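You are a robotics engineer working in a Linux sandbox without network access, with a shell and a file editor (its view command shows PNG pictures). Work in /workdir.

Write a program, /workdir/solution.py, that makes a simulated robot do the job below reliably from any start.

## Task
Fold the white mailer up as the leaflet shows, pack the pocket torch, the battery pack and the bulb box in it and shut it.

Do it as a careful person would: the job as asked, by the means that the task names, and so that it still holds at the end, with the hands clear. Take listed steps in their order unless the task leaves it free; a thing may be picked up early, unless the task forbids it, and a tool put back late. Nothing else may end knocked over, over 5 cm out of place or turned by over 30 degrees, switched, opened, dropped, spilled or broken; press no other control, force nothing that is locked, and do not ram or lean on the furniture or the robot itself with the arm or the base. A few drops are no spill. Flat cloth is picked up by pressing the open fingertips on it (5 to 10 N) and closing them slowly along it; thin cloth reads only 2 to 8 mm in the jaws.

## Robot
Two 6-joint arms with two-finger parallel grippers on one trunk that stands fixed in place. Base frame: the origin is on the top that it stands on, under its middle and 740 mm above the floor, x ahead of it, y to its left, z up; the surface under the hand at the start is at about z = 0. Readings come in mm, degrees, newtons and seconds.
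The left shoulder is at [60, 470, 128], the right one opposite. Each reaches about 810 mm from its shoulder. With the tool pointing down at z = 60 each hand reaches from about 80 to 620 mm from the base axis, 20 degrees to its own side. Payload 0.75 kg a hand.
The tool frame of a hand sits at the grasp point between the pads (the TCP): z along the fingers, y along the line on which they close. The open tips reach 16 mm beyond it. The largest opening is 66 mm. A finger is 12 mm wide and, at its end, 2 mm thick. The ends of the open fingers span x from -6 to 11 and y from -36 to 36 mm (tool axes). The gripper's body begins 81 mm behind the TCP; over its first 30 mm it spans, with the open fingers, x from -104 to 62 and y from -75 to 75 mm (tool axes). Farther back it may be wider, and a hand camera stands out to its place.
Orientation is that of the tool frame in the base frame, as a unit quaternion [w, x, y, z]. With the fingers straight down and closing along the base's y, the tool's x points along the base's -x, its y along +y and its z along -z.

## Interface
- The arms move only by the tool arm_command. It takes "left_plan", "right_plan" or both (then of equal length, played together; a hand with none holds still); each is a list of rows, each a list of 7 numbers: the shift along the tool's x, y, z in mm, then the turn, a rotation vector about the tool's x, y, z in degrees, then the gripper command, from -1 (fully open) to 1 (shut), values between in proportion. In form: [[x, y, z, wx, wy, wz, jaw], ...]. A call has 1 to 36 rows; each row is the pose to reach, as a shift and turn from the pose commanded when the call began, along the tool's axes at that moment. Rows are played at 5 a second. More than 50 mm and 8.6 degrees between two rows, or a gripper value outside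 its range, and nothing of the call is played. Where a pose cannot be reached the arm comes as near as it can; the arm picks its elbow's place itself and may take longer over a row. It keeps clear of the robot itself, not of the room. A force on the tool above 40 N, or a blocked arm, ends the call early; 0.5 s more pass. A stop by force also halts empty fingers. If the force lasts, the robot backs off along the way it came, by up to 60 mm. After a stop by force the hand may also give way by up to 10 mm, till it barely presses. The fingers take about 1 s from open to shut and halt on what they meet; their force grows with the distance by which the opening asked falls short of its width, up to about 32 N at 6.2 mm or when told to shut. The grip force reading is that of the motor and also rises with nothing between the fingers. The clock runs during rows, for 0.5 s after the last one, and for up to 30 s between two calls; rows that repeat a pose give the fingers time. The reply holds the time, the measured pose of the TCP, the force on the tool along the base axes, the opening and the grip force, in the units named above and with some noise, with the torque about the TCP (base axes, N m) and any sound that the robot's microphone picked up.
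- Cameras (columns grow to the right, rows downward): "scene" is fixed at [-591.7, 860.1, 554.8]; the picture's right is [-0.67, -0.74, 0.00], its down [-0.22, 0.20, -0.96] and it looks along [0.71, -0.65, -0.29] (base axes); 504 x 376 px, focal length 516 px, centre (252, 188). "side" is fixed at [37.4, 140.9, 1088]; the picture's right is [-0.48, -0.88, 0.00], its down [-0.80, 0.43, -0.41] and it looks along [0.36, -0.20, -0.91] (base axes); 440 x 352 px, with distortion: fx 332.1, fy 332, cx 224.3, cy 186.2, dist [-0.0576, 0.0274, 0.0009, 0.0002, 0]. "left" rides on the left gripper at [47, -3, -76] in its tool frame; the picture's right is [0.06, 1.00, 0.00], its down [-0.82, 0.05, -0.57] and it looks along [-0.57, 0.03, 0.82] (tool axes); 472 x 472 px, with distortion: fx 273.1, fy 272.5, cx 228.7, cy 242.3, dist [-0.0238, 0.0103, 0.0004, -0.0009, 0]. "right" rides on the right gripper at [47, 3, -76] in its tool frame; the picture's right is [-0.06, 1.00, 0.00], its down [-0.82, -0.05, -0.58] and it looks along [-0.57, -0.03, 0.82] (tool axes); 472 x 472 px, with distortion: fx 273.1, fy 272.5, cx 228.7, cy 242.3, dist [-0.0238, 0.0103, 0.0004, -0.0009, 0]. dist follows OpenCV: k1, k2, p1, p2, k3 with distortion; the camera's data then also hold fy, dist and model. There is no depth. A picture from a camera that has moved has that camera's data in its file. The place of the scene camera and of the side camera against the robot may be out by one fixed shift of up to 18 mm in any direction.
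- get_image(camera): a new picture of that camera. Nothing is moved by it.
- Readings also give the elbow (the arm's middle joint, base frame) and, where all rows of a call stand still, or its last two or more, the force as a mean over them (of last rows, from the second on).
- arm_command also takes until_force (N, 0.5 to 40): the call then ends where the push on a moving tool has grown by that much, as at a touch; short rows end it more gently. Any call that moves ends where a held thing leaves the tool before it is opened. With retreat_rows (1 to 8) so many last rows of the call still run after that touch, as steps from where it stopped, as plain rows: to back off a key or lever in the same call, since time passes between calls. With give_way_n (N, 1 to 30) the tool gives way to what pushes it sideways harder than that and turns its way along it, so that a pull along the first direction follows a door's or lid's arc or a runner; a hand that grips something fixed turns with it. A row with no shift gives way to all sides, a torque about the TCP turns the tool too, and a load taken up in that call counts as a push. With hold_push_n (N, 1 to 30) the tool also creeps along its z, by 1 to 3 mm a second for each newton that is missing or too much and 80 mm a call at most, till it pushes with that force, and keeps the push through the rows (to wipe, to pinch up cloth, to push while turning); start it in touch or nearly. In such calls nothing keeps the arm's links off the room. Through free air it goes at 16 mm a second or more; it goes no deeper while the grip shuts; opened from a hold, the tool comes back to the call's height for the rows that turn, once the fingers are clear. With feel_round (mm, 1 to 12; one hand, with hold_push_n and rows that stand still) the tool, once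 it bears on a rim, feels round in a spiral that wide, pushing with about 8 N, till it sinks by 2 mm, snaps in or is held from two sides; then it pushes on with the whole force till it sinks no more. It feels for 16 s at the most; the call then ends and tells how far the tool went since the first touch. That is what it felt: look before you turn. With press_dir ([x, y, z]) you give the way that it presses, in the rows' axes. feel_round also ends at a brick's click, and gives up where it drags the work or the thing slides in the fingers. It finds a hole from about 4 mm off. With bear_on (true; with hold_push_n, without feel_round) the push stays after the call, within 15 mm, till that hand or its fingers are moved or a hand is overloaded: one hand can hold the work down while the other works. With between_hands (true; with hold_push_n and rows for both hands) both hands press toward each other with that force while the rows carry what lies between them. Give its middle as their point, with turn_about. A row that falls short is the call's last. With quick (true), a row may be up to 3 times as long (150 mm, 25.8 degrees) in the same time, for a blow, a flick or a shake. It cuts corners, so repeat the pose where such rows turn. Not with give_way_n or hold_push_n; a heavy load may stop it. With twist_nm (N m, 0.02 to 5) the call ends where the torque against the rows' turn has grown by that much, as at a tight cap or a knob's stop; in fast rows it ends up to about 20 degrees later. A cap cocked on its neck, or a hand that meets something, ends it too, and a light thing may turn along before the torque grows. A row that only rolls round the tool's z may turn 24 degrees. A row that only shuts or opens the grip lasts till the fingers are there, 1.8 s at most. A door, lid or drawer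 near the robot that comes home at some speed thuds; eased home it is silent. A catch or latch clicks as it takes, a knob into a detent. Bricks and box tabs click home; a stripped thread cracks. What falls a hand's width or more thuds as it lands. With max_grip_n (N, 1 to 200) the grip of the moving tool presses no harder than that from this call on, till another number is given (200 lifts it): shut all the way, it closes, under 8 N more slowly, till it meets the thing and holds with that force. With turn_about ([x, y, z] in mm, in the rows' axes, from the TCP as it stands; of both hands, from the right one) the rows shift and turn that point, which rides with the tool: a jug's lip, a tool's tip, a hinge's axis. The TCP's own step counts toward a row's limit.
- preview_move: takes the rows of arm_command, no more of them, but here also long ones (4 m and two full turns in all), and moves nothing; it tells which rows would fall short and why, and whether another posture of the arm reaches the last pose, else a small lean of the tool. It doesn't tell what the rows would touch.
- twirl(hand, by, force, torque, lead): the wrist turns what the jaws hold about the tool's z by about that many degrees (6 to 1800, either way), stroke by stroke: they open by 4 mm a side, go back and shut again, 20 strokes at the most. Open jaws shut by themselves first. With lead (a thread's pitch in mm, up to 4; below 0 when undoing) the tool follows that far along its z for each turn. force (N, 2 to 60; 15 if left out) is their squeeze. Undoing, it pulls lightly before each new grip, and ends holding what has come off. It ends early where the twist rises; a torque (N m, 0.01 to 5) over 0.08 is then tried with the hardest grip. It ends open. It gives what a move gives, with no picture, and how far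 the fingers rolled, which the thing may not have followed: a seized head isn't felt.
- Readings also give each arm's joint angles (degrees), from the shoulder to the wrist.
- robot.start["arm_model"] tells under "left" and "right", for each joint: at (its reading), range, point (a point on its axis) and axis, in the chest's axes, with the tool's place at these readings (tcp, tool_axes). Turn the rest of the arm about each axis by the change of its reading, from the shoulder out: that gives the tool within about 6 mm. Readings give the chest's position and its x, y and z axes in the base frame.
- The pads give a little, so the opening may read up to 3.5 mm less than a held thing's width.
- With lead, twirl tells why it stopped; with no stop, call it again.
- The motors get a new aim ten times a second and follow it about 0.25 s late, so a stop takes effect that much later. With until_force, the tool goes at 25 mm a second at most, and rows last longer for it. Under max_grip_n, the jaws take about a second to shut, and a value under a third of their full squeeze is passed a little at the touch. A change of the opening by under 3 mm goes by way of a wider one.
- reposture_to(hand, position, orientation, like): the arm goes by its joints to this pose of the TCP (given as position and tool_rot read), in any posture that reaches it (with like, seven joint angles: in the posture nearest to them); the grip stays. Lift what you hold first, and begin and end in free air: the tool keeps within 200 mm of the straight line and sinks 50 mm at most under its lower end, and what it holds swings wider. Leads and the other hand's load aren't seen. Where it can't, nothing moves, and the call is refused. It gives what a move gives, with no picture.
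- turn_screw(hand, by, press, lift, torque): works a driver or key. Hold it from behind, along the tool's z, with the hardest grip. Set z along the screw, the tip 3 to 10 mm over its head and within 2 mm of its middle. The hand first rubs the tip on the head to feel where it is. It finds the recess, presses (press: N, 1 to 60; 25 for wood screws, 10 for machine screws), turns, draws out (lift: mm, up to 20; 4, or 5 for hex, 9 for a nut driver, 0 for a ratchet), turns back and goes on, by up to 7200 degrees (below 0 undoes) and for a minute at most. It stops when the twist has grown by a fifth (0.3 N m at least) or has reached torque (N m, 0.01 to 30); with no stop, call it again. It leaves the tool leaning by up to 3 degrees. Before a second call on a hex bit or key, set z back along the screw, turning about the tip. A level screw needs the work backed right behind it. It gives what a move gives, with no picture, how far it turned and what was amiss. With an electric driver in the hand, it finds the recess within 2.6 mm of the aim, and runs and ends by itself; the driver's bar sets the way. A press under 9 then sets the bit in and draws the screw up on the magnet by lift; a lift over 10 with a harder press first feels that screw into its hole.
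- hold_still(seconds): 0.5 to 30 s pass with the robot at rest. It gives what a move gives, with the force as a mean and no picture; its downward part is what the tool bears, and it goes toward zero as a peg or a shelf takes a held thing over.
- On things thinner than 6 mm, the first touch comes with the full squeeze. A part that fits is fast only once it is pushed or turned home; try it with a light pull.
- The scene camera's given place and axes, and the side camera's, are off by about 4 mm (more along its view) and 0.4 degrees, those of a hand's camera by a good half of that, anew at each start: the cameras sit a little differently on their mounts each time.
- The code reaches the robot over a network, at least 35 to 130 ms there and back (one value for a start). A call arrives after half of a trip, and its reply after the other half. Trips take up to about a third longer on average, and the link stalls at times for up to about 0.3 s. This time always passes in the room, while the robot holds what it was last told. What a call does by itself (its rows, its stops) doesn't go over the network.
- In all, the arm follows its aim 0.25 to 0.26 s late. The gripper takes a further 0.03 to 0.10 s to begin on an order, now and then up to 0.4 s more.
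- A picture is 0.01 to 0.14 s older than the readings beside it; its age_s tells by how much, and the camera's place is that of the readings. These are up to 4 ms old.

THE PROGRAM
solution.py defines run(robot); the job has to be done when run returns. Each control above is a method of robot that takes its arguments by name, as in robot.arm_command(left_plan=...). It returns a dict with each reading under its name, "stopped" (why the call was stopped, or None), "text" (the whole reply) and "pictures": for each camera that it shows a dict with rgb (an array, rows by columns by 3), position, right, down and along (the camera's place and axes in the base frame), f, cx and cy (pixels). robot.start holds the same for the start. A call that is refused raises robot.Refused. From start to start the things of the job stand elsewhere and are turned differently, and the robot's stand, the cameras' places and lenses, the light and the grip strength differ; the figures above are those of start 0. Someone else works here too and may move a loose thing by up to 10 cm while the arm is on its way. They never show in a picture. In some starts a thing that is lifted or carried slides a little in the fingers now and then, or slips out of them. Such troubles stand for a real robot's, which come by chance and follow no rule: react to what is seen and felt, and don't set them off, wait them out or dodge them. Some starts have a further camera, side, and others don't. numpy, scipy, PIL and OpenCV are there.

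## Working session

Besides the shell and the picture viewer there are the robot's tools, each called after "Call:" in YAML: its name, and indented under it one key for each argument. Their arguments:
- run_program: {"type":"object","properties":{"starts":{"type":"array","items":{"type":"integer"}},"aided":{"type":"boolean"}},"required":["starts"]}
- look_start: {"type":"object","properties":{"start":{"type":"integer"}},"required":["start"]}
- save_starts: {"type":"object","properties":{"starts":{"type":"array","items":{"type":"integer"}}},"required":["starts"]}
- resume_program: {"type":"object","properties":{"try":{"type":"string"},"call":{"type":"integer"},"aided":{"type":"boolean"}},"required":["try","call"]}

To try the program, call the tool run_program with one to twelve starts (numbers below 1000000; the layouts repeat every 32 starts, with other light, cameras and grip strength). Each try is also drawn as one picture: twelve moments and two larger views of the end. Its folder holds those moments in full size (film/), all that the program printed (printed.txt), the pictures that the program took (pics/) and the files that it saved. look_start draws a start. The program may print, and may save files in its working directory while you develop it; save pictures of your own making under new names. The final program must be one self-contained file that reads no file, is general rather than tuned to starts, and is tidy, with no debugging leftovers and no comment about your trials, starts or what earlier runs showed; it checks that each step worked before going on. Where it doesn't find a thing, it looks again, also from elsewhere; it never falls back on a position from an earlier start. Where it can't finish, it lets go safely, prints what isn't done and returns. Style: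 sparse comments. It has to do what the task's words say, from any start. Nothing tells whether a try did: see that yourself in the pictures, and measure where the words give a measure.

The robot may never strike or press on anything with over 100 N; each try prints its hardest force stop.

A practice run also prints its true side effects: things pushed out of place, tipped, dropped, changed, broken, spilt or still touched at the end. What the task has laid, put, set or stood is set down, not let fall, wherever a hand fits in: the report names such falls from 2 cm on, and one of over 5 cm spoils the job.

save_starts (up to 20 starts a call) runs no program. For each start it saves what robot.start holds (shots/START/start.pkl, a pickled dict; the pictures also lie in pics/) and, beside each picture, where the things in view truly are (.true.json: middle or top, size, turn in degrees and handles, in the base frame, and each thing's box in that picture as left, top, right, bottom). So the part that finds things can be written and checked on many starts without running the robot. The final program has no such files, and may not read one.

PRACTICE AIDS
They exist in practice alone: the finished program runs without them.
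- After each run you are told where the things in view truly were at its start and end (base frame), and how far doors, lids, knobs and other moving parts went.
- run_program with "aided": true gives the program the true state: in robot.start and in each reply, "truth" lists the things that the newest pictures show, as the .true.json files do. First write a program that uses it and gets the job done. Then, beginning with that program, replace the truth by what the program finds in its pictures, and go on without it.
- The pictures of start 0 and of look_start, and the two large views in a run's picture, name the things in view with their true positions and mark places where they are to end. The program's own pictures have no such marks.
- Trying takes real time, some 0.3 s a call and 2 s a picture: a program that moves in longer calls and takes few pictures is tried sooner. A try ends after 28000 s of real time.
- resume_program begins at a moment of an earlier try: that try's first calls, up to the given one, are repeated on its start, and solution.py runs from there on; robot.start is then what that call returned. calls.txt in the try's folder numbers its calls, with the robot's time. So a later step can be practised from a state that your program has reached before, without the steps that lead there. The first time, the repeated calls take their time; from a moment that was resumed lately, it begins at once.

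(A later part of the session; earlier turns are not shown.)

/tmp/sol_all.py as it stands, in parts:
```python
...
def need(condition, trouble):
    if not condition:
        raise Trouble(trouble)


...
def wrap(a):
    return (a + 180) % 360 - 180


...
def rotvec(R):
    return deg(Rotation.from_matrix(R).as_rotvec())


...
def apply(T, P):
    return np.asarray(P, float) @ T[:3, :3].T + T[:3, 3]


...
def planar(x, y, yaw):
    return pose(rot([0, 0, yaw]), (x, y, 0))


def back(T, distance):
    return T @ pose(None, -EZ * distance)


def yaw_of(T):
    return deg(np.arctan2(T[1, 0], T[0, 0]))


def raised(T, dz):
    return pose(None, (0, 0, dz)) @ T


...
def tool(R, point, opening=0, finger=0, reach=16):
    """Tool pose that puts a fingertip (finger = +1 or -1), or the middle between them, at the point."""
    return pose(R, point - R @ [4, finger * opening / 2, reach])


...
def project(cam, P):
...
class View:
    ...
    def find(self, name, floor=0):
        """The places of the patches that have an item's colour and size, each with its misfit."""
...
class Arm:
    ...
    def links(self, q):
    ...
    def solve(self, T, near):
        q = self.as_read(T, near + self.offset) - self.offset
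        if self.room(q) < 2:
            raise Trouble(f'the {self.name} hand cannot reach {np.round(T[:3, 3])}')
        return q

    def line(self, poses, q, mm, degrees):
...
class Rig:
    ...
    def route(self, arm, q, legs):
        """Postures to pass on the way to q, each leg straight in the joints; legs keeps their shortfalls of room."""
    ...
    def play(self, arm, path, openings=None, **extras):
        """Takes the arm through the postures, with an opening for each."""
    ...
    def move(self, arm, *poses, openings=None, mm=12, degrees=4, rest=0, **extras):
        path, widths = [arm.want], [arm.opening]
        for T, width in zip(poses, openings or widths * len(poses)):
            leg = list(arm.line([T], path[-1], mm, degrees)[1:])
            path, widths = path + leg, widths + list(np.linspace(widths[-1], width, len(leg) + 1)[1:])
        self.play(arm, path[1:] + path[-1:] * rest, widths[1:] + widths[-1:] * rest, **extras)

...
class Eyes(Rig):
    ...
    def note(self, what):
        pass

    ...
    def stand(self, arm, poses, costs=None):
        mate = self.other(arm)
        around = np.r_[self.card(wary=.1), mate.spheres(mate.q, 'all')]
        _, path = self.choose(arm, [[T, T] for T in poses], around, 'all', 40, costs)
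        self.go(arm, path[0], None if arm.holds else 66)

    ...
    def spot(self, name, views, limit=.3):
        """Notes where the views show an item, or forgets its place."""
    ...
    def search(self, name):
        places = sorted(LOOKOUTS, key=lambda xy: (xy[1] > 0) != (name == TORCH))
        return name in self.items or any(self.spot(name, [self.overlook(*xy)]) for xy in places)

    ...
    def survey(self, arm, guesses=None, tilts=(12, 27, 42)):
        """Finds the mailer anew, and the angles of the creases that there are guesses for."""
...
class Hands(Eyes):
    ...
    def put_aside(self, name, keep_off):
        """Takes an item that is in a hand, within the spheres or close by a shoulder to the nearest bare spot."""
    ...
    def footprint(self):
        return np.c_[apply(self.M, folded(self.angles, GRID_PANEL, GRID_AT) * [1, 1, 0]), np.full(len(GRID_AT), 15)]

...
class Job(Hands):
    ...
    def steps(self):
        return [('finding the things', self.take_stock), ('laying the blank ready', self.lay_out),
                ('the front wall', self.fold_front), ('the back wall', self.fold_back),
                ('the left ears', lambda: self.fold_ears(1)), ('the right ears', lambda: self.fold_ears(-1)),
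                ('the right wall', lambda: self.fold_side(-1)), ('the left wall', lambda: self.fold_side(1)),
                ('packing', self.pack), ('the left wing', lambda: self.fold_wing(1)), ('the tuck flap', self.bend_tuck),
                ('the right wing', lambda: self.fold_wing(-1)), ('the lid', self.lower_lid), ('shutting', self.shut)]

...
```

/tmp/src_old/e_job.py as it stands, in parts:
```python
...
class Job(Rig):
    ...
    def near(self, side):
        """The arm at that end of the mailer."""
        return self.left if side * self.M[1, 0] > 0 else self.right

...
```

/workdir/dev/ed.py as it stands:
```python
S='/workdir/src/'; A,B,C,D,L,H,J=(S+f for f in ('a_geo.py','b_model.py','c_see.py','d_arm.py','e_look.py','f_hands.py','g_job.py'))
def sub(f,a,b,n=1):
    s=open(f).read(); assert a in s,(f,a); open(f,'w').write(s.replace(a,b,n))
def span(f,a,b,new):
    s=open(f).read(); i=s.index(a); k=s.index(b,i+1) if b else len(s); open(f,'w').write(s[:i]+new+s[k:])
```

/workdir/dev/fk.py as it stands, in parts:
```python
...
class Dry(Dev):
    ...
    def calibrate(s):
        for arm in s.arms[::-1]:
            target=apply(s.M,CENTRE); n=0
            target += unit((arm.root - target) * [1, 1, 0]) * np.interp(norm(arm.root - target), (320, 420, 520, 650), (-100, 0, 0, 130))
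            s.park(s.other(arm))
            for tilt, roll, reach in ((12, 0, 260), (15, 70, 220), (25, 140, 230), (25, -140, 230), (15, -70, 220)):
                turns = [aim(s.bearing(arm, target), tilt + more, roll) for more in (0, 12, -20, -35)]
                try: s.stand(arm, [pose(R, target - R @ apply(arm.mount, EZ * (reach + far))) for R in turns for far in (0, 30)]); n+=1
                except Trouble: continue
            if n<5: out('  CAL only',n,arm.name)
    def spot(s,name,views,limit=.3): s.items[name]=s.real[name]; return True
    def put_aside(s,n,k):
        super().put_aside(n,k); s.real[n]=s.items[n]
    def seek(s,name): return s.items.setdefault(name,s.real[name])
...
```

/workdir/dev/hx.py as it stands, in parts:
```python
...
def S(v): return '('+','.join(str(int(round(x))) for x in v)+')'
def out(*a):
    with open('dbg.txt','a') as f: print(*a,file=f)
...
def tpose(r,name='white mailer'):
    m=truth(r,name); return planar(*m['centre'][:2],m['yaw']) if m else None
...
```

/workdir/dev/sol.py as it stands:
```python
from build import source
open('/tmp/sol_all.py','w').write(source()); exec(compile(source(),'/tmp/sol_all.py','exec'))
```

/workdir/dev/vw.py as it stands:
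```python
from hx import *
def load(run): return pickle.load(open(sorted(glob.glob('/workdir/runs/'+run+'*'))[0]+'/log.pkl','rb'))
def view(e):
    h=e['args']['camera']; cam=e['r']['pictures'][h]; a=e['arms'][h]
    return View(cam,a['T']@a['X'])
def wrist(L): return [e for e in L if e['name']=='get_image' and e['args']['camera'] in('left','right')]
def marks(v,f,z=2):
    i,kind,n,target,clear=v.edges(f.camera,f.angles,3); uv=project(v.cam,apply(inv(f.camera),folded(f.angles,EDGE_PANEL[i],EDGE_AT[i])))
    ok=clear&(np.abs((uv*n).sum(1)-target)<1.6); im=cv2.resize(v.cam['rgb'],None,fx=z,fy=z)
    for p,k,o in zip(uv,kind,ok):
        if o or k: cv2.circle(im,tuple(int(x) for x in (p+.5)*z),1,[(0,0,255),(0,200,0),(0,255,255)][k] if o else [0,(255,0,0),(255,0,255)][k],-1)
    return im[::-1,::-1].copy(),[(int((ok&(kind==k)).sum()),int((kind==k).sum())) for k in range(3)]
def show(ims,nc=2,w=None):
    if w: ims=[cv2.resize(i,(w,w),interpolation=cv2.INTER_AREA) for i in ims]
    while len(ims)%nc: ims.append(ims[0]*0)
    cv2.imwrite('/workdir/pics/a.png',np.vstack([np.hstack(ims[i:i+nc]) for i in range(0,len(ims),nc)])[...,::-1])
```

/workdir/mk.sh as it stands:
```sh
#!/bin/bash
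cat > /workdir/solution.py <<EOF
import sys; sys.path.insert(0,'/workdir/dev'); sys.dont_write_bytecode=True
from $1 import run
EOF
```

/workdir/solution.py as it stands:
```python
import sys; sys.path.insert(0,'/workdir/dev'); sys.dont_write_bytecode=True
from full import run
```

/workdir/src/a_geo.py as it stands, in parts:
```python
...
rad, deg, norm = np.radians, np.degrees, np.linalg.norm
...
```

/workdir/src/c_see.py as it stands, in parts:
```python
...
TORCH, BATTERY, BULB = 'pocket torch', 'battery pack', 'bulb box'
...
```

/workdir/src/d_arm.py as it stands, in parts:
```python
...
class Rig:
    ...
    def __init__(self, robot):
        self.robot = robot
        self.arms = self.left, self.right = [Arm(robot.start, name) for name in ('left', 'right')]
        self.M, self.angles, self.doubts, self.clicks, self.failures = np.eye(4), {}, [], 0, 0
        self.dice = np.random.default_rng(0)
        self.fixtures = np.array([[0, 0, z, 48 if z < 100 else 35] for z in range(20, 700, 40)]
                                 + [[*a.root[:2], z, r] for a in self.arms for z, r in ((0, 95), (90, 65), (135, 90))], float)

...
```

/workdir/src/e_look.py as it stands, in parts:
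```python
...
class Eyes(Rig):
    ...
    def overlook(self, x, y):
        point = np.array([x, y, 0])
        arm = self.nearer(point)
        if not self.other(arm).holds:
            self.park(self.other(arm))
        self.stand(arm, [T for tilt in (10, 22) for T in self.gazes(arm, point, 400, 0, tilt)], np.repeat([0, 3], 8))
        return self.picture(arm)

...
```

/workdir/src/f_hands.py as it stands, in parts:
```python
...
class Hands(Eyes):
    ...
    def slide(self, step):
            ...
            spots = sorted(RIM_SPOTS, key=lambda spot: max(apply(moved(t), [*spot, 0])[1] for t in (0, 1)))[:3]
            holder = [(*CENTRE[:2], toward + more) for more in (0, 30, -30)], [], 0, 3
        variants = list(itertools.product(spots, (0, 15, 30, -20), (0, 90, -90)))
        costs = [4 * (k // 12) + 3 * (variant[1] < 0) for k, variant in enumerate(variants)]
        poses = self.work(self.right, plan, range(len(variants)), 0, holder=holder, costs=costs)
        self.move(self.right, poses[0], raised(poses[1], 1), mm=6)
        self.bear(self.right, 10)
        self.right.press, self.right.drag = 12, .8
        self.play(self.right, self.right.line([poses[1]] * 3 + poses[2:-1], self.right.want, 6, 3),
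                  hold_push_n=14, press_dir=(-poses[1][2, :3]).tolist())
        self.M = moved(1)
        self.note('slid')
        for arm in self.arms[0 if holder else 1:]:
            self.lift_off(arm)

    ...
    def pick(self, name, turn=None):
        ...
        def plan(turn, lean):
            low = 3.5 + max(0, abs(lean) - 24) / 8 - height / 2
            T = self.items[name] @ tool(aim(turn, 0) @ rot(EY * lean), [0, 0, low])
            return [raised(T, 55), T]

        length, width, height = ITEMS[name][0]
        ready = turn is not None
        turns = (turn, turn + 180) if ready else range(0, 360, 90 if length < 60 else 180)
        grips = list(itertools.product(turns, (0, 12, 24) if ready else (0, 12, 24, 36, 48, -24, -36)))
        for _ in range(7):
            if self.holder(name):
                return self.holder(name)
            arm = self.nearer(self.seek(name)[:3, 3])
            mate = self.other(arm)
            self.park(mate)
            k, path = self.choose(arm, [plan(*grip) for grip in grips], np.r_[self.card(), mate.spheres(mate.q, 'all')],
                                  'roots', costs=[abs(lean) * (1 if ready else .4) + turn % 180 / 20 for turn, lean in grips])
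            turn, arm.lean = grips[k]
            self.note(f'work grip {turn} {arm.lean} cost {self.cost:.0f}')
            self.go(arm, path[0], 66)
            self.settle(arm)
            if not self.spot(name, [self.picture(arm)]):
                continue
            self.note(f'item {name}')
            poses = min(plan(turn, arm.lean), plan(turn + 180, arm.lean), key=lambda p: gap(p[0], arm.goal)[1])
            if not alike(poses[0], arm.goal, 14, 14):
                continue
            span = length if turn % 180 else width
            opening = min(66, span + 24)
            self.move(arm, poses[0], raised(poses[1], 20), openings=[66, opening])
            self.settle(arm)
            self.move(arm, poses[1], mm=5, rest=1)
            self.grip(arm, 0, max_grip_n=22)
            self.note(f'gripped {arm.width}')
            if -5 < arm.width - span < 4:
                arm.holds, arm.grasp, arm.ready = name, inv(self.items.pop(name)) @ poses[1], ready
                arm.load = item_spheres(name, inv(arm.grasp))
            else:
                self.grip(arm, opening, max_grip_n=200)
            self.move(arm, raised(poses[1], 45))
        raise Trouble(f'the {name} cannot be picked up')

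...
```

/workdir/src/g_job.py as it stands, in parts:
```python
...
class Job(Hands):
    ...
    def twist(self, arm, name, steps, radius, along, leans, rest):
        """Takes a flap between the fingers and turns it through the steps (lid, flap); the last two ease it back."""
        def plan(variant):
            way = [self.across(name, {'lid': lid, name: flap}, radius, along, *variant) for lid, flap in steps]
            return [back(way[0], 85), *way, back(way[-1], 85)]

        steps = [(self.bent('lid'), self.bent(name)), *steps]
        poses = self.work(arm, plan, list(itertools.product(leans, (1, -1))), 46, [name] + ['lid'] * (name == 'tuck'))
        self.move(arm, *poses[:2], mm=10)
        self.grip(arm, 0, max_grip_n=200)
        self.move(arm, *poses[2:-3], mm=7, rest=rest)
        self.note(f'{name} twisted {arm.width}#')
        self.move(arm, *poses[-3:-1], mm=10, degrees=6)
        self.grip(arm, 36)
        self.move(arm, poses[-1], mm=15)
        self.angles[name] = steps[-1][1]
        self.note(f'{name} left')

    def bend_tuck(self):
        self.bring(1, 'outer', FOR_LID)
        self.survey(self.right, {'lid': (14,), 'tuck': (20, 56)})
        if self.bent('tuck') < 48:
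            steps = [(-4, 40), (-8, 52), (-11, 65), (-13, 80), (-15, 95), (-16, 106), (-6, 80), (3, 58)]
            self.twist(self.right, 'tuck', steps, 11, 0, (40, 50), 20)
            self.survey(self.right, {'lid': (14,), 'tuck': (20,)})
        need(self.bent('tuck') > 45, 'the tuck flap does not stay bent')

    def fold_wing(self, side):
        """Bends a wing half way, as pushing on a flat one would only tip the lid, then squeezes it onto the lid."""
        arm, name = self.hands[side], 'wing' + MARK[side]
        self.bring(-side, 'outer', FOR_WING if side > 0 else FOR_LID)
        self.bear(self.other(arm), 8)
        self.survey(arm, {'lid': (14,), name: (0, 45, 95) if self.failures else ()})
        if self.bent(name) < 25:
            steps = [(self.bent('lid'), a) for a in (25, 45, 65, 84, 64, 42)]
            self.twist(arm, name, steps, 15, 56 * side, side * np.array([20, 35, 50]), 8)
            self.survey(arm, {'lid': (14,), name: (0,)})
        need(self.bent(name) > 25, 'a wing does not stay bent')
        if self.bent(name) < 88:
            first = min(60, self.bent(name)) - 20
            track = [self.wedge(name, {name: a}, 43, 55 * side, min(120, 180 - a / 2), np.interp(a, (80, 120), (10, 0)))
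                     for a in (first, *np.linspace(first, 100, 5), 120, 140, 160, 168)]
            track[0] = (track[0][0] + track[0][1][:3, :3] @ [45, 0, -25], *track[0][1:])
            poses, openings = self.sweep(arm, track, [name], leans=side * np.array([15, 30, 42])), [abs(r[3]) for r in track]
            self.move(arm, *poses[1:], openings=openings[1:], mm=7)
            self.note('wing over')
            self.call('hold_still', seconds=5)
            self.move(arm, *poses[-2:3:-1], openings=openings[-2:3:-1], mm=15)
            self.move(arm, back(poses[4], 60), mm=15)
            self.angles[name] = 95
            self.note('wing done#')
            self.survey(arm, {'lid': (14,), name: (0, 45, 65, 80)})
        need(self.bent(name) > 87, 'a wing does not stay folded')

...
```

```bash
cd /workdir/dev; for s in 206 217; do sed -n '/STEP the left wing/,/wing done/p' ../runs/062_start$s/dbg.txt | grep -v 'work\|seized\|carried\|STEP' | cut -c1-110; done;  sed -n '/STEP the right wing/,/wing done/p' ../runs/062_start208/dbg.txt | grep -v 'work\|seized\|carried\|STEP' | cut -c1-110; grep -h 'wing. twisted' ../runs/062*/dbg.txt | sed 's/.*wing\(.\) twisted [0-9.]*: /\1/; s/ M(.*e(/ e(/; s/ F.*//' | tr '\n' ';'
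```

```text
527 look 184 0.75 0.02 0.01 : M(0,1,0)
532 look 69 0.79 0.03 0.20 : M(0,3,0)
540 look 315 0.87 0.01 0.02 lid~-5 wing+~1: M(1,1,0)
546 look 248 0.79 0.01 0.02 : M(1,1,0)
550 wing+ twisted 1.8: lid=-5 w+=83 M(2,0,-1) l(79,51,123) e(1,0,1) F(6,6,-3)
553 wing+ left: lid=-1 w+=41 M(2,1,-1) l(140,18,180) e(0,1,3) F(0,1,-4)
557 look 180 0.76 0.01 0.02 lid~-10 wing+~0: M(0,4,0)
558 TROUBLE a wing does not stay bent: M(0,4,0) l(54,78,273) e(-1,3,3) F(-4,-3,2)
566 look 165 0.71 0.01 0.07 : M(2,3,0)
571 look 61 0.63 0.03 0.30 : M(1,3,0)
576 look 167 0.70 0.02 0.03 lid~-8 wing+~42: M(2,2,1)
582 look 46 0.76 0.00 0.11 : M(2,2,2)
583 wing over: lid=2 w+=168 M(2,2,1) l(36,58,121) e(1,-1,2) F(5,4,1)
587 wing done: lid=-1 w+=96 M(2,2,1) l(120,81,135) e(-1,0,3) F(-5,-2,-2)
493 look 193 0.76 0.01 0.01 : M(-1,0,-1)
498 look 50 0.64 0.00 0.07 : M(1,4,3)
506 look 313 0.75 0.01 0.03 lid~2 wing+~-1: M(0,-2,-1)
512 look 227 0.76 0.02 0.03 : M(0,0,0)
516 wing+ twisted 2.0: lid=-1 w+=84 M(1,0,0) l(79,51,124) e(0,-1,2) F(8,5,-1)
519 wing+ left: back=85 w+=43 M(1,1,0) l(139,16,176) e(-1,1,2) F(-1,-1,-3)
523 look 204 0.67 0.01 0.02 lid~7 wing+~0: M(0,0,-1)
524 TROUBLE a wing does not stay bent: M(0,0,-1) l(59,76,274) e(-1,3,2) F(-5,-4,2)
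532 look 185 0.67 0.01 0.07 : M(-1,1,0)
536 look 34 0.48 0.02 0.40 : M(0,1,0)
541 look 250 0.77 0.01 0.05 lid~10 wing+~46: M(0,1,-1)
547 look 37 0.47 0.01 0.17 : M(-2,2,-1)
548 wing over: w+=164 M(-2,2,-1) l(36,60,121) e(1,-4,2) F(2,0,1)
552 wing done: w+=96 M(-2,2,-1) l(120,83,137) e(-1,-1,4) F(-4,-2,-3)
614 look 144 0.71 0.02 0.07 lid~-3 wing-~2: M(-1,-1,0)
618 look 149 0.70 0.03 0.05 : M(1,-1,0)
622 wing- twisted 2.1: lid=-1 w-=82 M(2,-1,0) r(-77,51,121) e(1,0,-1) F(-7,6,-2)
625 wing- left: w-=41 M(2,-1,0) r(-139,16,174) e(1,0,-2) F(0,1,-3)
629 look 168 0.71 0.01 0.01 lid~-11 wing-~0: M(1,2,0)
630 TROUBLE a wing does not stay bent: M(1,2,0) r(-57,74,268) e(2,0,-2) F(1,-2,1)
638 look 273 0.75 0.02 0.08 : M(0,-1,-1)
643 look 76 0.64 0.07 0.22 : M(0,0,-1)
648 look 210 0.76 0.01 0.01 lid~-10 wing-~43: M(0,1,-1)
656 look 33 0.72 0.00 0.00 : M(1,1,-1)
657 wing over: lid=3 w-=169 M(3,1,-1) t1 r(-34,61,119) e(1,0,0) F(-6,4,2)
661 wing done: lid=-0 w-=96 M(3,1,-1) r(-121,81,129) e(0,-1,-2) F(4,-2,-3)
+w+=82 e(1,-2,0);-w-=82 e(2,-2,3);+lid=-5 w+=83 e(1,0,1);-lid=-3 w-=83 e(2,-1,0);+lid=-4 w+=83 e(0,-1,-1);-lid=-1 w-=82 e(1,0,-1);+w+=82 e(1,-2,2);-lid=-2 w-=83 e(0,-1,-1);+lid=-1 w+=84 e(0,-1,2);-lid=-2 w-=82 e(0,-3,0);+lid=3 w+=84 e(1,-2,-1);-lid=-2 w-=83 e(0,-2,0);+lid=-1 w+=84 e(0,-2,-2);-w-=83 e(0,-3,0);+lid=-1 w+=82 e(0,-2,2);-lid=-2 w-=82 e(0,-2,3);+lid=-2 w+=83 e(0,2,-1);-lid=-2 w-=82 e(1,-1,1);
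```

```bash
cd /workdir/dev; grep -h 'tuck twisted' ../runs/062*/dbg.txt | sed 's/.*twisted //; s/ M(.*//' | tr '\n' ';'; echo; for s in 220 221; do grep -B6 -A1 '!! stopped in row 1[45]' ../runs/062_start$s/dbg.txt | grep -v 'look' | sed 's/np.float64//g; s/stopped in.*after the stop)//' | cut -c1-130; done; python3 - <<'E'
from vw import *
for r in ('062_start220','062_start221','059_start174'):
    L=load(r)
    for p,e in zip(L,L[1:]):
        if 'row 1' in (e['r'].get('stopped') or '') and 'force' in e['r']['stopped']:
            for x in (p,e):
                a=x['arms']['right']; print(x['n'],S(apply(a['T'],[4,0,16])),S(a['q']),x['r']['right_ft_force'],x['r']['left_ft_force'],'left',S(x['arms']['left']['T'][:3,3]),S([*tpose(x['r'])[:2,3],yaw_of(tpose(x['r']))]),x['r']['clock'])
E
```

```text
2.1: back=82 lid=-17 tuck=101;2.0: back=83 lid=-6 tuck=98;2.0: back=83 lid=-4 tuck=97;2.0: back=83 lid=-7 tuck=98;2.0: back=83 lid=-9 tuck=99;2.0: back=82 lid=-8 tuck=99;1.8: back=82 lid=-12 tuck=98;2.0: back=83 lid=-7 tuck=97;1.8: back=83 lid=-7 tuck=100;
 63 view steps [  0.    0.    0.    0.    0.  -84.2 -38.2  93.2   0. ]: M(-1,6,-1)
 63 work 9 cost 5: M(-1,6,-1)
 65 work hold [   0.    54.  -182.6] 30 180 cost 4: M(-1,6,-1)
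  82 !! ; the commanded pose is now the measured one
 83 TROUBLE ; the commanded pose is now the measured one: M(-35,66,-68) r(-142,142,4) e(0,0,0) F(1,3,3)
138 view steps [  0.    0.    0.    0.    0.  -71.6 -42.6  95.8   0. ]: M(0,4,0)
138 work 10 cost 5: M(0,4,0)
140 work hold [   0.    54.  -170.3] 30 180 cost 5: M(0,4,0)
  157 !! ; the commanded pose is now the measured one
158 TROUBLE ; the commanded pose is now the measured one: M(-38,57,-63) r(-155,115,4) e(0,0,0) F(2,3,5)
81 (218,-323,4) (45,4,132,-4,64,24) [12.7, -4.0, 23.8] [-0.3, 0.5, 3.5] left (254,-147,19) (260,-196,37) 106.0
82 (155,-292,4) (63,2,135,-5,64,66) [-2.8, 1.0, 3.4] [2.5, -6.3, 2.0] left (256,-148,19) (241,-193,16) 109.3
156 (213,-322,3) (45,3,133,-4,64,108) [11.9, -4.0, 25.5] [-1.1, 1.8, 5.3] left (263,-149,18) (266,-200,29) 212.5
157 (156,-289,4) (63,2,135,-3,64,148) [-2.2, 3.1, 5.0] [2.5, -7.4, 0.9] left (265,-149,18) (247,-196,9) 215.9
107 (230,-325,2) (42,-8,144,-3,44,-18) [-8.6, 0.6, 14.5] [0.8, -2.2, 3.7] left (281,-127,17) (236,-122,-105) 152.5
108 (293,-332,0) (32,1,133,-3,47,-50) [2.6, 0.9, 0.1] [-2.7, 5.4, -0.3] left (281,-126,17) (236,-132,-90) 156.2
```

```bash
cd /workdir/dev; python3 - <<'E'
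from vw import *
rows=[]
for f in sorted(glob.glob('/workdir/runs/062*/log.pkl')):
    L=pickle.load(open(f,'rb'))
    for i,e in enumerate(L):
        if e['tag']=='slid' and L[i-1]['tag']!='slid':
            k=i-1
            b=k
            while L[b]['r'].get('clock',0)-L[b-1]['r'].get('clock',0)>1.0 or 'clock' not in L[b]['r']: b-=1
            A,B=tpose(L[b]['r']),tpose(L[k]['r']); M0,M1=L[b]['M'],e['M']
            want=(norm(apply(M1,CENTRE)-apply(M0,CENTRE)),wrap(yaw_of(M1)-yaw_of(M0)))
            rows.append(f"{L[b]['r']['right_ft_force'][2]:.0f}/{norm(L[k]['r']['right_ft_force']):.0f}:"+(f"t{abs(want[1]):.0f}" if abs(want[1])>1 else f"s{want[0]:.0f}"))
print(*rows)
E
```

```text
12/16:s84 12/21:t37 9/18:s107 9/18:s33 18/34:t81 18/19:t90 11/18:s156 10/13:s112 8/20:t70 10/12:t81 13/18:s85 9/17:s39 8/19:t57 9/21:t64 8/18:s107 8/23:t73 14/19:s120 7/18:s102 12/18:t93 10/17:s104 12/20:s25 11/28:t34 11/15:s116 9/18:s26 7/28:t20 12/18:s67 14/19:t69 11/22:t69 11/17:s27 10/23:t11 14/17:s79
```

```bash
cd /workdir/dev; cat > x4.py <<'E'
from ed import *
# A
sub(J,"""        self.note(f'{name} twisted {arm.width}#')
""","""        self.note(f'{name} twisted {arm.width}#')
        held = 1 < arm.width < 4
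""")
sub(J,"""        self.angles[name] = steps[-1][1]
        self.note(f'{name} left')
""","""        self.note(f'{name} left')
        need(held, f'the {arm.name} hand has lost the flap')
        self.angles[name] = steps[-1][1]
        self.survey(arm, {'lid': (14,), name: ()})
""")
sub(J,"            self.survey(self.right, {'lid': (14,), 'tuck': (20,)})\n","")
sub(J,"            self.survey(arm, {'lid': (14,), name: (0,)})\n","")
# B
sub(H,"""        self.play(self.right, self.right.line([poses[1]] * 3 + poses[2:-1], self.right.want, 6, 3),
                  hold_push_n=14, press_dir""","""        push = np.interp(min(norm((T[:3, 3] - self.right.root)[:2]) for T in poses), (200, 380), (8, 14))
        self.play(self.right, self.right.line([poses[1]] * 3 + poses[2:-1], self.right.want, 6, 3),
                  hold_push_n=float(push), press_dir""")
# D
sub(D,"""                except Trouble:
                    pass
            return found
""","""                except Trouble:
                    pass
            inward = np.eye(6)[0] * -np.sign(arm.root[1]) * arm.sense
            return found + [[near + inward * turn] for turn in (25, 50) if near[0] * inward[0] < 20]
""")
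# E
sub(D,"for z, r in ((0, 95), (90, 65), (135, 90))]","for z, r in ((-35, 100), (90, 65), (135, 90))]")
sub(H,"            return [raised(T, 55), T]\n\n        length","            return [back(T, 55), T]\n\n        length")
sub(H,"(0, 12, 24, 36, 48, -24, -36)","(0, 12, 24, 36, 46, 55, -24, -36, -46, -55)")
sub(H,"""                                  'roots', costs=[abs(lean) * (1 if ready else .4) + turn % 180 / 20 for turn, lean in grips])""",
"""                                  'roots', 90, [abs(lean) * (1 if ready else .4) + turn % 180 / 20 for turn, lean in grips])""")
sub(H,"self.move(arm, poses[0], raised(poses[1], 20), openings=[66, opening])","self.move(arm, poses[0], back(poses[1], 20 + abs(arm.lean) / 3), openings=[66, opening])")
sub(H,"            self.move(arm, raised(poses[1], 45))\n","            self.move(arm, raised(back(poses[1], 35), 10))\n")
sub(L,"        self.stand(arm, [T for tilt in (10, 22) for T in","        tilts = (10, 22) if norm(point - arm.root) > 230 else (-30, -20)\n        self.stand(arm, [T for tilt in tilts for T in")
E
python3 x4.py; python3 - <<'E'
from vw import *
j=pickle.load(open(glob.glob('/workdir/runs/062_start197/mark_104.pkl')[0],'rb')); arm=j.right; print(arm.sense,j.left.sense)
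j.fixtures[[i for i,f in enumerate(j.fixtures) if f[3]==95],2:]=(-35,100)
a,b=np.array([31,-2,88,-147,-70,-71.]),np.array([-20,-41,109,40,94,100.]); arm.want=a; legs={}
t=time.time(); print([S(q) for q in j.route(arm,b,legs)],len(legs),time.time()-t)
E
cat > res.json <<'E'
{"run":"062_start197","call":88,"code":"j.fixtures[j.fixtures[:,3]==95,2:]=(-35,100);j.failures=0;j.quiet=('look',);j.put_aside(BULB,j.footprint())"}
E
../mk.sh res; grep -n '' ../runs/062_start197/calls.txt | sed -n '87,90p' | cut -c1-80
```

```text
1.0 -1.0
['(-5,-25,89,35,89,113)', '(-20,-41,109,40,94,100)'] 5 0.05546736717224121
87:87 100.5 s arm_command
88:88 102.1 s arm_command
89:89 103.5 s reposture_to
90:90 107.6 s reposture_to
```

Call:
resume_program:
  try: "062_start197"
  call: 88
  aided: true

```text
start 197: the program crashed; ended at 120 s after 20 calls; force stops 0; side effects: none; picture: runs/063_start197/film.png
truly, at the start (base frame, mm): white mailer middle [331.0, -125.0, 2.0], turned 117.0 degrees; pocket torch middle [503.0, 154.0, 9.0], turned 72.0 degrees; white mailer inside top [327.0, -127.0, 3.0], turned 117.0 degrees; battery pack middle [312.0, -394.0, 8.0], turned 18.0 degrees; bulb box middle [198.0, -427.0, 8.0], turned 177.0 degrees; white mailer right outer wall middle [276.0, -18.0, 2.0], turned to -0.0 degrees (shut 90.0, open 0.0); white mailer right wall top middle [260.0, 13.0, 2.0], turned to 0.0 degrees (shut 90.0, open 0.0); white mailer right inner wall middle [244.0, 43.0, 2.0], turned to 0.0 degrees (shut 90.0, open 0.0); white mailer right front ear middle [355.0, 9.0, 2.0], turned to -0.0 degrees (shut 90.0, open 0.0); white mailer right back ear middle [208.0, -67.0, 2.0], turned to 0.0 degrees (shut 90.0, open 0.0); white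 mailer front wall middle [405.0, -87.0, 2.0], turned to 0.0 degrees (shut 90.0, open 0.0); white mailer back wall middle [256.0, -164.0, 2.0], turned to -0.0 degrees (shut 90.0, open 0.0); white mailer right lid wing middle [137.0, -112.0, 2.0], turned to 0.0 degrees (shut 90.0, open 0.0); white mailer lid middle [183.0, -201.0, 2.0], turned to -0.0 degrees (shut 90.0, open 0.0); white mailer left front ear middle [453.0, -184.0, 2.0], turned to -0.0 degrees (shut 90.0, open 0.0); white mailer left outer wall middle [385.0, -232.0, 2.0], turned to -0.0 degrees (shut 90.0, open 0.0)
truly, at the end (base frame, mm): white mailer middle [331.0, -125.0, 2.0], turned 117.0 degrees; pocket torch middle [503.0, 154.0, 9.0], turned 72.0 degrees; white mailer inside top [327.0, -127.0, 3.0], turned 117.0 degrees; battery pack middle [334.0, -454.0, 8.0], turned 4.0 degrees; bulb box middle [112.0, -431.0, 8.0], turned 178.0 degrees; white mailer left inner wall middle [417.0, -293.0, 2.0], turned to 0.0 degrees (shut 90.0, open 0.0); white mailer left back ear middle [306.0, -259.0, 2.0], turned to 0.0 degrees (shut 90.0, open 0.0); white mailer left wall top middle [401.0, -263.0, 2.0], turned to 0.0 degrees (shut 90.0, open 0.0); white mailer left lid wing middle [228.0, -290.0, 2.0], turned to 0.0 degrees (shut 90.0, open 0.0); white mailer left outer wall middle [385.0, -232.0, 2.0], turned to -0.0 degrees (shut 90.0, open 0.0); white mailer left front ear middle [453.0, -184.0, 2.0], turned to -0.0 degrees (shut 90.0, open 0.0); white mailer back wall middle [256.0, -164.0, 2.0], turned to -0.0 degrees (shut 90.0, open 0.0); white mailer lid middle [183.0, -201.0, 2.0], turned to -0.0 degrees (shut 90.0, open 0.0); lens disc middle [408.0, 285.0, 9.0], turned -90.0 degrees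; switch cap middle [488.0, 285.0, 8.0], turned -90.0 degrees; white mailer tuck flap middle [113.0, -237.0, 2.0], turned to -0.0 degrees (shut 90.0, open 0.0)
truly, parts that move: white mailer right outer wall turns from 90 (shut) to 0 (open) degrees: -0 at the start, -0 to -0 on the way, -0 at the end; white mailer right wall top turns from 90 (shut) to 0 (open) degrees: 0 at the start, 0 to 0 on the way, 0 at the end; white mailer right inner wall turns from 90 (shut) to 0 (open) degrees: 0 at the start, 0 to 0 on the way, 0 at the end; white mailer right front ear turns from 90 (shut) to 0 (open) degrees: -0 at the start, -0 to -0 on the way, -0 at the end; white mailer right back ear turns from 90 (shut) to 0 (open) degrees: 0 at the start, 0 to 0 on the way, 0 at the end; white mailer front wall turns from 90 (shut) to 0 (open) degrees: 0 at the start, 0 to 0 on the way, 0 at the end; white mailer back wall turns from 90 (shut) to 0 (open) degrees: -0 at the start, -0 to -0 on the way, -0 at the end; white mailer right lid wing turns from 90 (shut) to 0 (open) degrees: 0 at the start, 0 to 0 on the way, 0 at the end
Traceback (most recent call last):
  File "/workdir/dev/res.py", line 6, in run
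    if c.get('code'): exec(c['code'])
                      ~~~~^^^^^^^^^^^
  File "<string>", line 1, in <module>
  File "/tmp/sol_all.py", line 1243, in put_aside
    if not self.holder(name) and distance(item_spheres(name, self.seek(name)), keep_off) > 0:
                                                             ~~~~~~~~~^^^^^^
  File "/tmp/sol_all.py", line 958, in seek
    need(self.search(name), f'the {name} is not in sight')
    ~~~~^^^^^^^^^^^^^^^^^^^^^^^^^^^^^^^^^^^^^^^^^^^^^^^^^^
  File "/tmp/sol_all.py", line 23, in need
    raise Trouble(trouble)
sol.Trouble: the bulb box is not in sight
```

```bash
cd /workdir/dev; cat ../runs/063*/dbg.txt | cut -c1-170 | tail -22
```

```text
Traceback (most recent call last):
  File "/workdir/dev/res.py", line 6, in run
    if c.get('code'): exec(c['code'])
                      ~~~~^^^^^^^^^^^
  File "<string>", line 1, in <module>
  File "/tmp/sol_all.py", line 1243, in put_aside
    if not self.holder(name) and distance(item_spheres(name, self.seek(name)), keep_off) > 0:
                                                             ~~~~~~~~~^^^^^^
  File "/tmp/sol_all.py", line 958, in seek
    need(self.search(name), f'the {name} is not in sight')
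    ~~~~^^^^^^^^^^^^^^^^^^^^^^^^^^^^^^^^^^^^^^^^^^^^^^^^^^
  File "/tmp/sol_all.py", line 23, in need
    raise Trouble(trouble)
sol.Trouble: the bulb box is not in sight
```

```bash
cd /workdir/dev; python3 - <<'E'
from vw import *
L=load('063_start197'); E=wrist(L); ims=[]
for e in E:
    v=view(e); P=apply(inv(v.C),[112,-431,16]); uv=project(v.cam,P)
    print(e['n'],S(v.C[:3,3]),S(uv),[round(m,2) for m,_ in v.find(BULB)])
    if P[2]>0 and 0<uv[0]<472 and 0<uv[1]<472: ims.append(cv2.resize(cv2.getRectSubPix(np.ascontiguousarray(v.cam['rgb']),(120,120),tuple(map(float,uv))),(240,240))[::-1,::-1].copy())
show(ims,4)
E
```

```text
92 (313,-391,394) (14,224) []
94 (367,-176,394) (-141,252) []
96 (423,-364,346) (172,279) []
98 (452,-393,393) (-30,469) []
100 (213,-210,395) (-22,264) []
104 (284,194,394) (326,-121) []
106 (171,214,396) (160,-77) []
108 (426,175,393) (524,-122) []
```

View /workdir/pics/a.png

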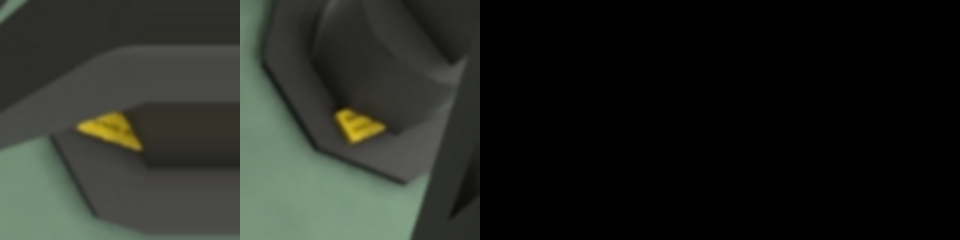

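```bash
cd /workdir/dev; cat > res.json <<'E'
{"run":"062_start197","call":88,"code":"j.fixtures[j.fixtures[:,3]==95,2:]=(-35,100);j.failures=0;j.quiet=('look',);j.items[BULB]=raised(planar(114,-427,178),8)\ndef spot(name,views): out([(round(m,2),S(P[:3,3]),round(yaw_of(P))) for m,P in views[0].find(name)]); return True\nj.spot=spot;j.marks=False\ntry: j.put_aside(BULB,j.footprint())\nexcept Trouble as t: out(t)"}
E
```

```text
(no output)
```

Call:
resume_program:
  try: "062_start197"
  call: 88

```text
start 197: the program ran to its end; ended at 112 s after 13 calls; force stops 0; side effects: none; picture: runs/064_start197/film.png
truly, at the start (base frame, mm): white mailer middle [331.0, -125.0, 2.0], turned 117.0 degrees; pocket torch middle [503.0, 154.0, 9.0], turned 72.0 degrees; white mailer inside top [327.0, -127.0, 3.0], turned 117.0 degrees; battery pack middle [312.0, -394.0, 8.0], turned 18.0 degrees; bulb box middle [198.0, -427.0, 8.0], turned 177.0 degrees; white mailer right outer wall middle [276.0, -18.0, 2.0], turned to -0.0 degrees (shut 90.0, open 0.0); white mailer right wall top middle [260.0, 13.0, 2.0], turned to 0.0 degrees (shut 90.0, open 0.0); white mailer right inner wall middle [244.0, 43.0, 2.0], turned to 0.0 degrees (shut 90.0, open 0.0); white mailer right front ear middle [355.0, 9.0, 2.0], turned to -0.0 degrees (shut 90.0, open 0.0); white mailer right back ear middle [208.0, -67.0, 2.0], turned to 0.0 degrees (shut 90.0, open 0.0); white mailer front wall middle [405.0, -87.0, 2.0], turned to 0.0 degrees (shut 90.0, open 0.0); white mailer back wall middle [256.0, -164.0, 2.0], turned to -0.0 degrees (shut 90.0, open 0.0); white mailer right lid wing middle [137.0, -112.0, 2.0], turned to 0.0 degrees (shut 90.0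, open 0.0); white mailer lid middle [183.0, -201.0, 2.0], turned to -0.0 degrees (shut 90.0, open 0.0); white mailer left front ear middle [453.0, -184.0, 2.0], turned to -0.0 degrees (shut 90.0, open 0.0); white mailer left outer wall middle [385.0, -232.0, 2.0], turned to -0.0 degrees (shut 90.0, open 0.0)
truly, at the end (base frame, mm): white mailer middle [331.0, -125.0, 2.0], turned 117.0 degrees; pocket torch middle [503.0, 154.0, 9.0], turned 72.0 degrees; white mailer inside top [327.0, -127.0, 3.0], turned 117.0 degrees; battery pack middle [334.0, -454.0, 8.0], turned 4.0 degrees; bulb box middle [112.0, -431.0, 8.0], turned 178.0 degrees; reflector cup middle [328.0, 360.0, 12.0], turned -90.0 degrees; reflector cup middle [328.0, 435.0, 12.0], turned -90.0 degrees; lens disc middle [408.0, 360.0, 9.0], turned -90.0 degrees; lens disc middle [408.0, 435.0, 9.0], turned -90.0 degrees; lamp module middle [258.0, 360.0, 8.0], turned -90.0 degrees; white mailer left lid wing middle [228.0, -290.0, 2.0], turned to 0.0 degrees (shut 90.0, open 0.0); lamp module middle [258.0, 435.0, 8.0], turned -90.0 degrees; reflector cup middle [328.0, 285.0, 12.0], turned -90.0 degrees; lens disc middle [408.0, 285.0, 9.0], turned -90.0 degrees; lamp module middle [258.0, 285.0, 8.0], turned -90.0 degrees; alloy thumb nut middle [483.0, 380.0, 9.0], turned 90.0 degrees
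truly, parts that move: white mailer right outer wall turns from 90 (shut) to 0 (open) degrees: -0 at the start, -0 to -0 on the way, -0 at the end; white mailer right wall top turns from 90 (shut) to 0 (open) degrees: 0 at the start, 0 to 0 on the way, 0 at the end; white mailer right inner wall turns from 90 (shut) to 0 (open) degrees: 0 at the start, 0 to 0 on the way, 0 at the end; white mailer right front ear turns from 90 (shut) to 0 (open) degrees: -0 at the start, -0 to -0 on the way, -0 at the end; white mailer right back ear turns from 90 (shut) to 0 (open) degrees: 0 at the start, 0 to 0 on the way, 0 at the end; white mailer front wall turns from 90 (shut) to 0 (open) degrees: 0 at the start, 0 to 0 on the way, 0 at the end; white mailer back wall turns from 90 (shut) to 0 (open) degrees: -0 at the start, -0 to -0 on the way, -0 at the end; white mailer right lid wing turns from 90 (shut) to 0 (open) degrees: 0 at the start, 0 to 0 on the way, 0 at the end
```

```bash
cd /workdir/dev; cat ../runs/064*/dbg.txt | cut -c1-190 | tail -12
```

```text
 90 work grip 180 36 cost 69:
 90 REFUSED it found no way there; nothing moved [ 17.8 -12.4 101.2  -1.6  89.3  84.6] [ 10.6  -9.9 145.1   5.6  78.4   5.6]: l(444,-241,171) e(0,-1,1) F(-4,-3,2)
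 91 REFUSED it found no way there; nothing moved [ 14.   -3.1 125.3   7.5  90.8  10.1] [ 10.6  -9.9 145.1   5.6  78.4   5.6]: r(-195,218,99) e(-5,-80,49) F(0,-1,2)
 92 REFUSED it found no way there; nothing moved [ 16.    6.5 102.7   9.  103.4  14.1] [ 10.6  -9.9 145.1   5.6  78.4   5.6]: r(-200,138,149) e(-10,-159,99) F(-1,5,-2)
 93 REFUSED it found no way there; nothing moved [ 16.    4.2  95.8   9.7 112.4  15.9] [ 10.6  -9.9 145.1   5.6  78.4   5.6]: r(-200,138,198) e(-10,-160,149) F(-1,1,-2)
 94 REFUSED it found no way there; nothing moved [ 16.    3.3  87.3  10.7 121.6  18.1] [ 10.6  -9.9 145.1   5.6  78.4   5.6]: r(-199,138,249) e(-9,-159,199) F(0,0,-3)
 95 REFUSED it found no way there; nothing moved [ 14.   -8.3 118.3   7.8 102.9  12. ] [ 10.6  -9.9 145.1   5.6  78.4   5.6]: r(-195,218,160) e(-6,-80,111) F(0,-3,0)
the right hand finds no way
```

```bash
cd /workdir/dev; cat > p61.py <<'E'
from hx import *
def go(j):
    arm=j.right; az=25
    def P(r,lean,roll,z): return tool(aim(az+180,lean,roll),[60+r*cos(az),-470+r*sin(az),z])
    j.stand(arm,[P(300,30,0,120),P(300,30,180,120)]); out(S(arm.q))
    for roll in (0,90,180):
        o=f'roll {roll}:'
        for lean in (0,25,35,45,55,65):
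            best=None
            rs=list(range(230,29,-10))
            T=[arm.links(arm.solve(P(260,lean,roll,40),arm.q))[0]]
            T+=[P(r,lean,roll,8) for r in rs]
            rows=[np.r_[D[:3,3],rotvec(D[:3,:3]),-1].tolist() for D in (inv(arm.sent)@t for t in T)]
            r=j.robot.preview_move(right_plan=rows); t=r['text']
            m=re.search(r'rows? (\d+)',t)
            o+=f" {lean}:{rs[int(m[1])-2] if m and int(m[1])>1 else t[:30]}"
        out(o)
    out(t[:500])
E
cat > res.json <<'E'
{"run":"062_start197","call":88,"code":"import p61;j.failures=0;j.marks=False;p61.go(j)"}
E
```

```text
(no output)
```

Call:
resume_program:
  try: "062_start197"
  call: 88

```text
start 197: the program crashed; ended at 106 s after 3 calls; force stops 0; side effects: none; picture: runs/065_start197/film.png
truly, at the start (base frame, mm): white mailer middle [331.0, -125.0, 2.0], turned 117.0 degrees; pocket torch middle [503.0, 154.0, 9.0], turned 72.0 degrees; white mailer inside top [327.0, -127.0, 3.0], turned 117.0 degrees; battery pack middle [312.0, -394.0, 8.0], turned 18.0 degrees; bulb box middle [198.0, -427.0, 8.0], turned 177.0 degrees; white mailer right outer wall middle [276.0, -18.0, 2.0], turned to -0.0 degrees (shut 90.0, open 0.0); white mailer right wall top middle [260.0, 13.0, 2.0], turned to 0.0 degrees (shut 90.0, open 0.0); white mailer right inner wall middle [244.0, 43.0, 2.0], turned to 0.0 degrees (shut 90.0, open 0.0); white mailer right front ear middle [355.0, 9.0, 2.0], turned to -0.0 degrees (shut 90.0, open 0.0); white mailer right back ear middle [208.0, -67.0, 2.0], turned to 0.0 degrees (shut 90.0, open 0.0); white mailer front wall middle [405.0, -87.0, 2.0], turned to 0.0 degrees (shut 90.0, open 0.0); white mailer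 back wall middle [256.0, -164.0, 2.0], turned to -0.0 degrees (shut 90.0, open 0.0); white mailer right lid wing middle [137.0, -112.0, 2.0], turned to 0.0 degrees (shut 90.0, open 0.0); white mailer lid middle [183.0, -201.0, 2.0], turned to -0.0 degrees (shut 90.0, open 0.0); white mailer left front ear middle [453.0, -184.0, 2.0], turned to -0.0 degrees (shut 90.0, open 0.0); white mailer left outer wall middle [385.0, -232.0, 2.0], turned to -0.0 degrees (shut 90.0, open 0.0)
truly, at the end (base frame, mm): white mailer middle [331.0, -125.0, 2.0], turned 117.0 degrees; pocket torch middle [503.0, 154.0, 9.0], turned 72.0 degrees; white mailer inside top [327.0, -127.0, 3.0], turned 117.0 degrees; battery pack middle [334.0, -454.0, 8.0], turned 4.0 degrees; bulb box middle [112.0, -431.0, 8.0], turned 178.0 degrees; white mailer left inner wall middle [417.0, -293.0, 2.0], turned to 0.0 degrees (shut 90.0, open 0.0); white mailer left back ear middle [306.0, -259.0, 2.0], turned to 0.0 degrees (shut 90.0, open 0.0); white mailer left wall top middle [401.0, -263.0, 2.0], turned to 0.0 degrees (shut 90.0, open 0.0); white mailer left outer wall middle [385.0, -232.0, 2.0], turned to -0.0 degrees (shut 90.0, open 0.0); white mailer left lid wing middle [228.0, -290.0, 2.0], turned to 0.0 degrees (shut 90.0, open 0.0); white mailer left front ear middle [453.0, -184.0, 2.0], turned to -0.0 degrees (shut 90.0, open 0.0); white mailer back wall middle [256.0, -164.0, 2.0], turned to -0.0 degrees (shut 90.0, open 0.0); white mailer lid middle [183.0, -201.0, 2.0], turned to -0.0 degrees (shut 90.0, open 0.0); white mailer tuck flap middle [113.0, -237.0, 2.0], turned to -0.0 degrees (shut 90.0, open 0.0); white mailer front wall middle [405.0, -87.0, 2.0], turned to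 0.0 degrees (shut 90.0, open 0.0); lens disc middle [408.0, 285.0, 9.0], turned -90.0 degrees
truly, parts that move: white mailer right outer wall turns from 90 (shut) to 0 (open) degrees: -0 at the start, -0 to -0 on the way, -0 at the end; white mailer right wall top turns from 90 (shut) to 0 (open) degrees: 0 at the start, 0 to 0 on the way, 0 at the end; white mailer right inner wall turns from 90 (shut) to 0 (open) degrees: 0 at the start, 0 to 0 on the way, 0 at the end; white mailer right front ear turns from 90 (shut) to 0 (open) degrees: -0 at the start, -0 to -0 on the way, -0 at the end; white mailer right back ear turns from 90 (shut) to 0 (open) degrees: 0 at the start, 0 to 0 on the way, 0 at the end; white mailer front wall turns from 90 (shut) to 0 (open) degrees: 0 at the start, 0 to 0 on the way, 0 at the end; white mailer back wall turns from 90 (shut) to 0 (open) degrees: -0 at the start, -0 to -0 on the way, -0 at the end; white mailer right lid wing turns from 90 (shut) to 0 (open) degrees: 0 at the start, 0 to 0 on the way, 0 at the end
Traceback (most recent call last):
  File "/workdir/dev/res.py", line 6, in run
    if c.get('code'): exec(c['code'])
                      ~~~~^^^^^^^^^^^
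  File "<string>", line 1, in <module>
  File "/workdir/dev/p61.py", line 11, in go
    T=[arm.links(arm.solve(P(260,lean,roll,40),arm.q))[0]]
                 ~~~~~~~~~^^^^^^^^^^^^^^^^^^^^^^^^^^^
  File "/tmp/sol_all.py", line 542, in solve
    raise Trouble(f'the {self.name} hand cannot reach {np.round(T[:3, 3])}')
sol.Trouble: the right hand cannot reach [ 292. -362.   56.]
```

```bash
cd /workdir/dev; cat ../runs/065*/dbg.txt | cut -c1-520 | tail -12
```

```text
Traceback (most recent call last):
  File "/workdir/dev/res.py", line 6, in run
    if c.get('code'): exec(c['code'])
                      ~~~~^^^^^^^^^^^
  File "<string>", line 1, in <module>
  File "/workdir/dev/p61.py", line 11, in go
    T=[arm.links(arm.solve(P(260,lean,roll,40),arm.q))[0]]
                 ~~~~~~~~~^^^^^^^^^^^^^^^^^^^^^^^^^^^
  File "/tmp/sol_all.py", line 542, in solve
    raise Trouble(f'the {self.name} hand cannot reach {np.round(T[:3, 3])}')
sol.Trouble: the right hand cannot reach [ 292. -362.   56.]
```

```bash
cd /workdir/dev; cat > p61.py <<'E'
from hx import *
def go(j):
    arm=j.right; az=25
    def P(r,lean,roll,z): return tool(aim(az+180,lean,roll),[60+r*cos(az),-470+r*sin(az),z])
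    for roll in (180,90,20):
        try: j.stand(arm,[P(300,30,roll,120)])
        except Trouble as t: out(t); continue
        o=f'roll {roll} q{S(arm.q)}:'
        for lean in (0,25,35,45,55,65):
            rs=list(range(230,29,-10))
            T=[P(260,lean,roll,40)]+[P(r,lean,roll,8) for r in rs]
            rows=[np.r_[D[:3,3],rotvec(D[:3,:3]),-1].tolist() for D in (inv(arm.sent)@t for t in T)]
            try: t=j.robot.preview_move(right_plan=rows)['text']
            except Exception as e: t=str(e)
            m=re.search(r'rows? (\d+)',t)
            o+=f" {lean}:{rs[int(m[1])-2] if m and int(m[1])>1 else t[:30]}"
        out(o)
    out(t[:400])
E
```

```text
(no output)
```

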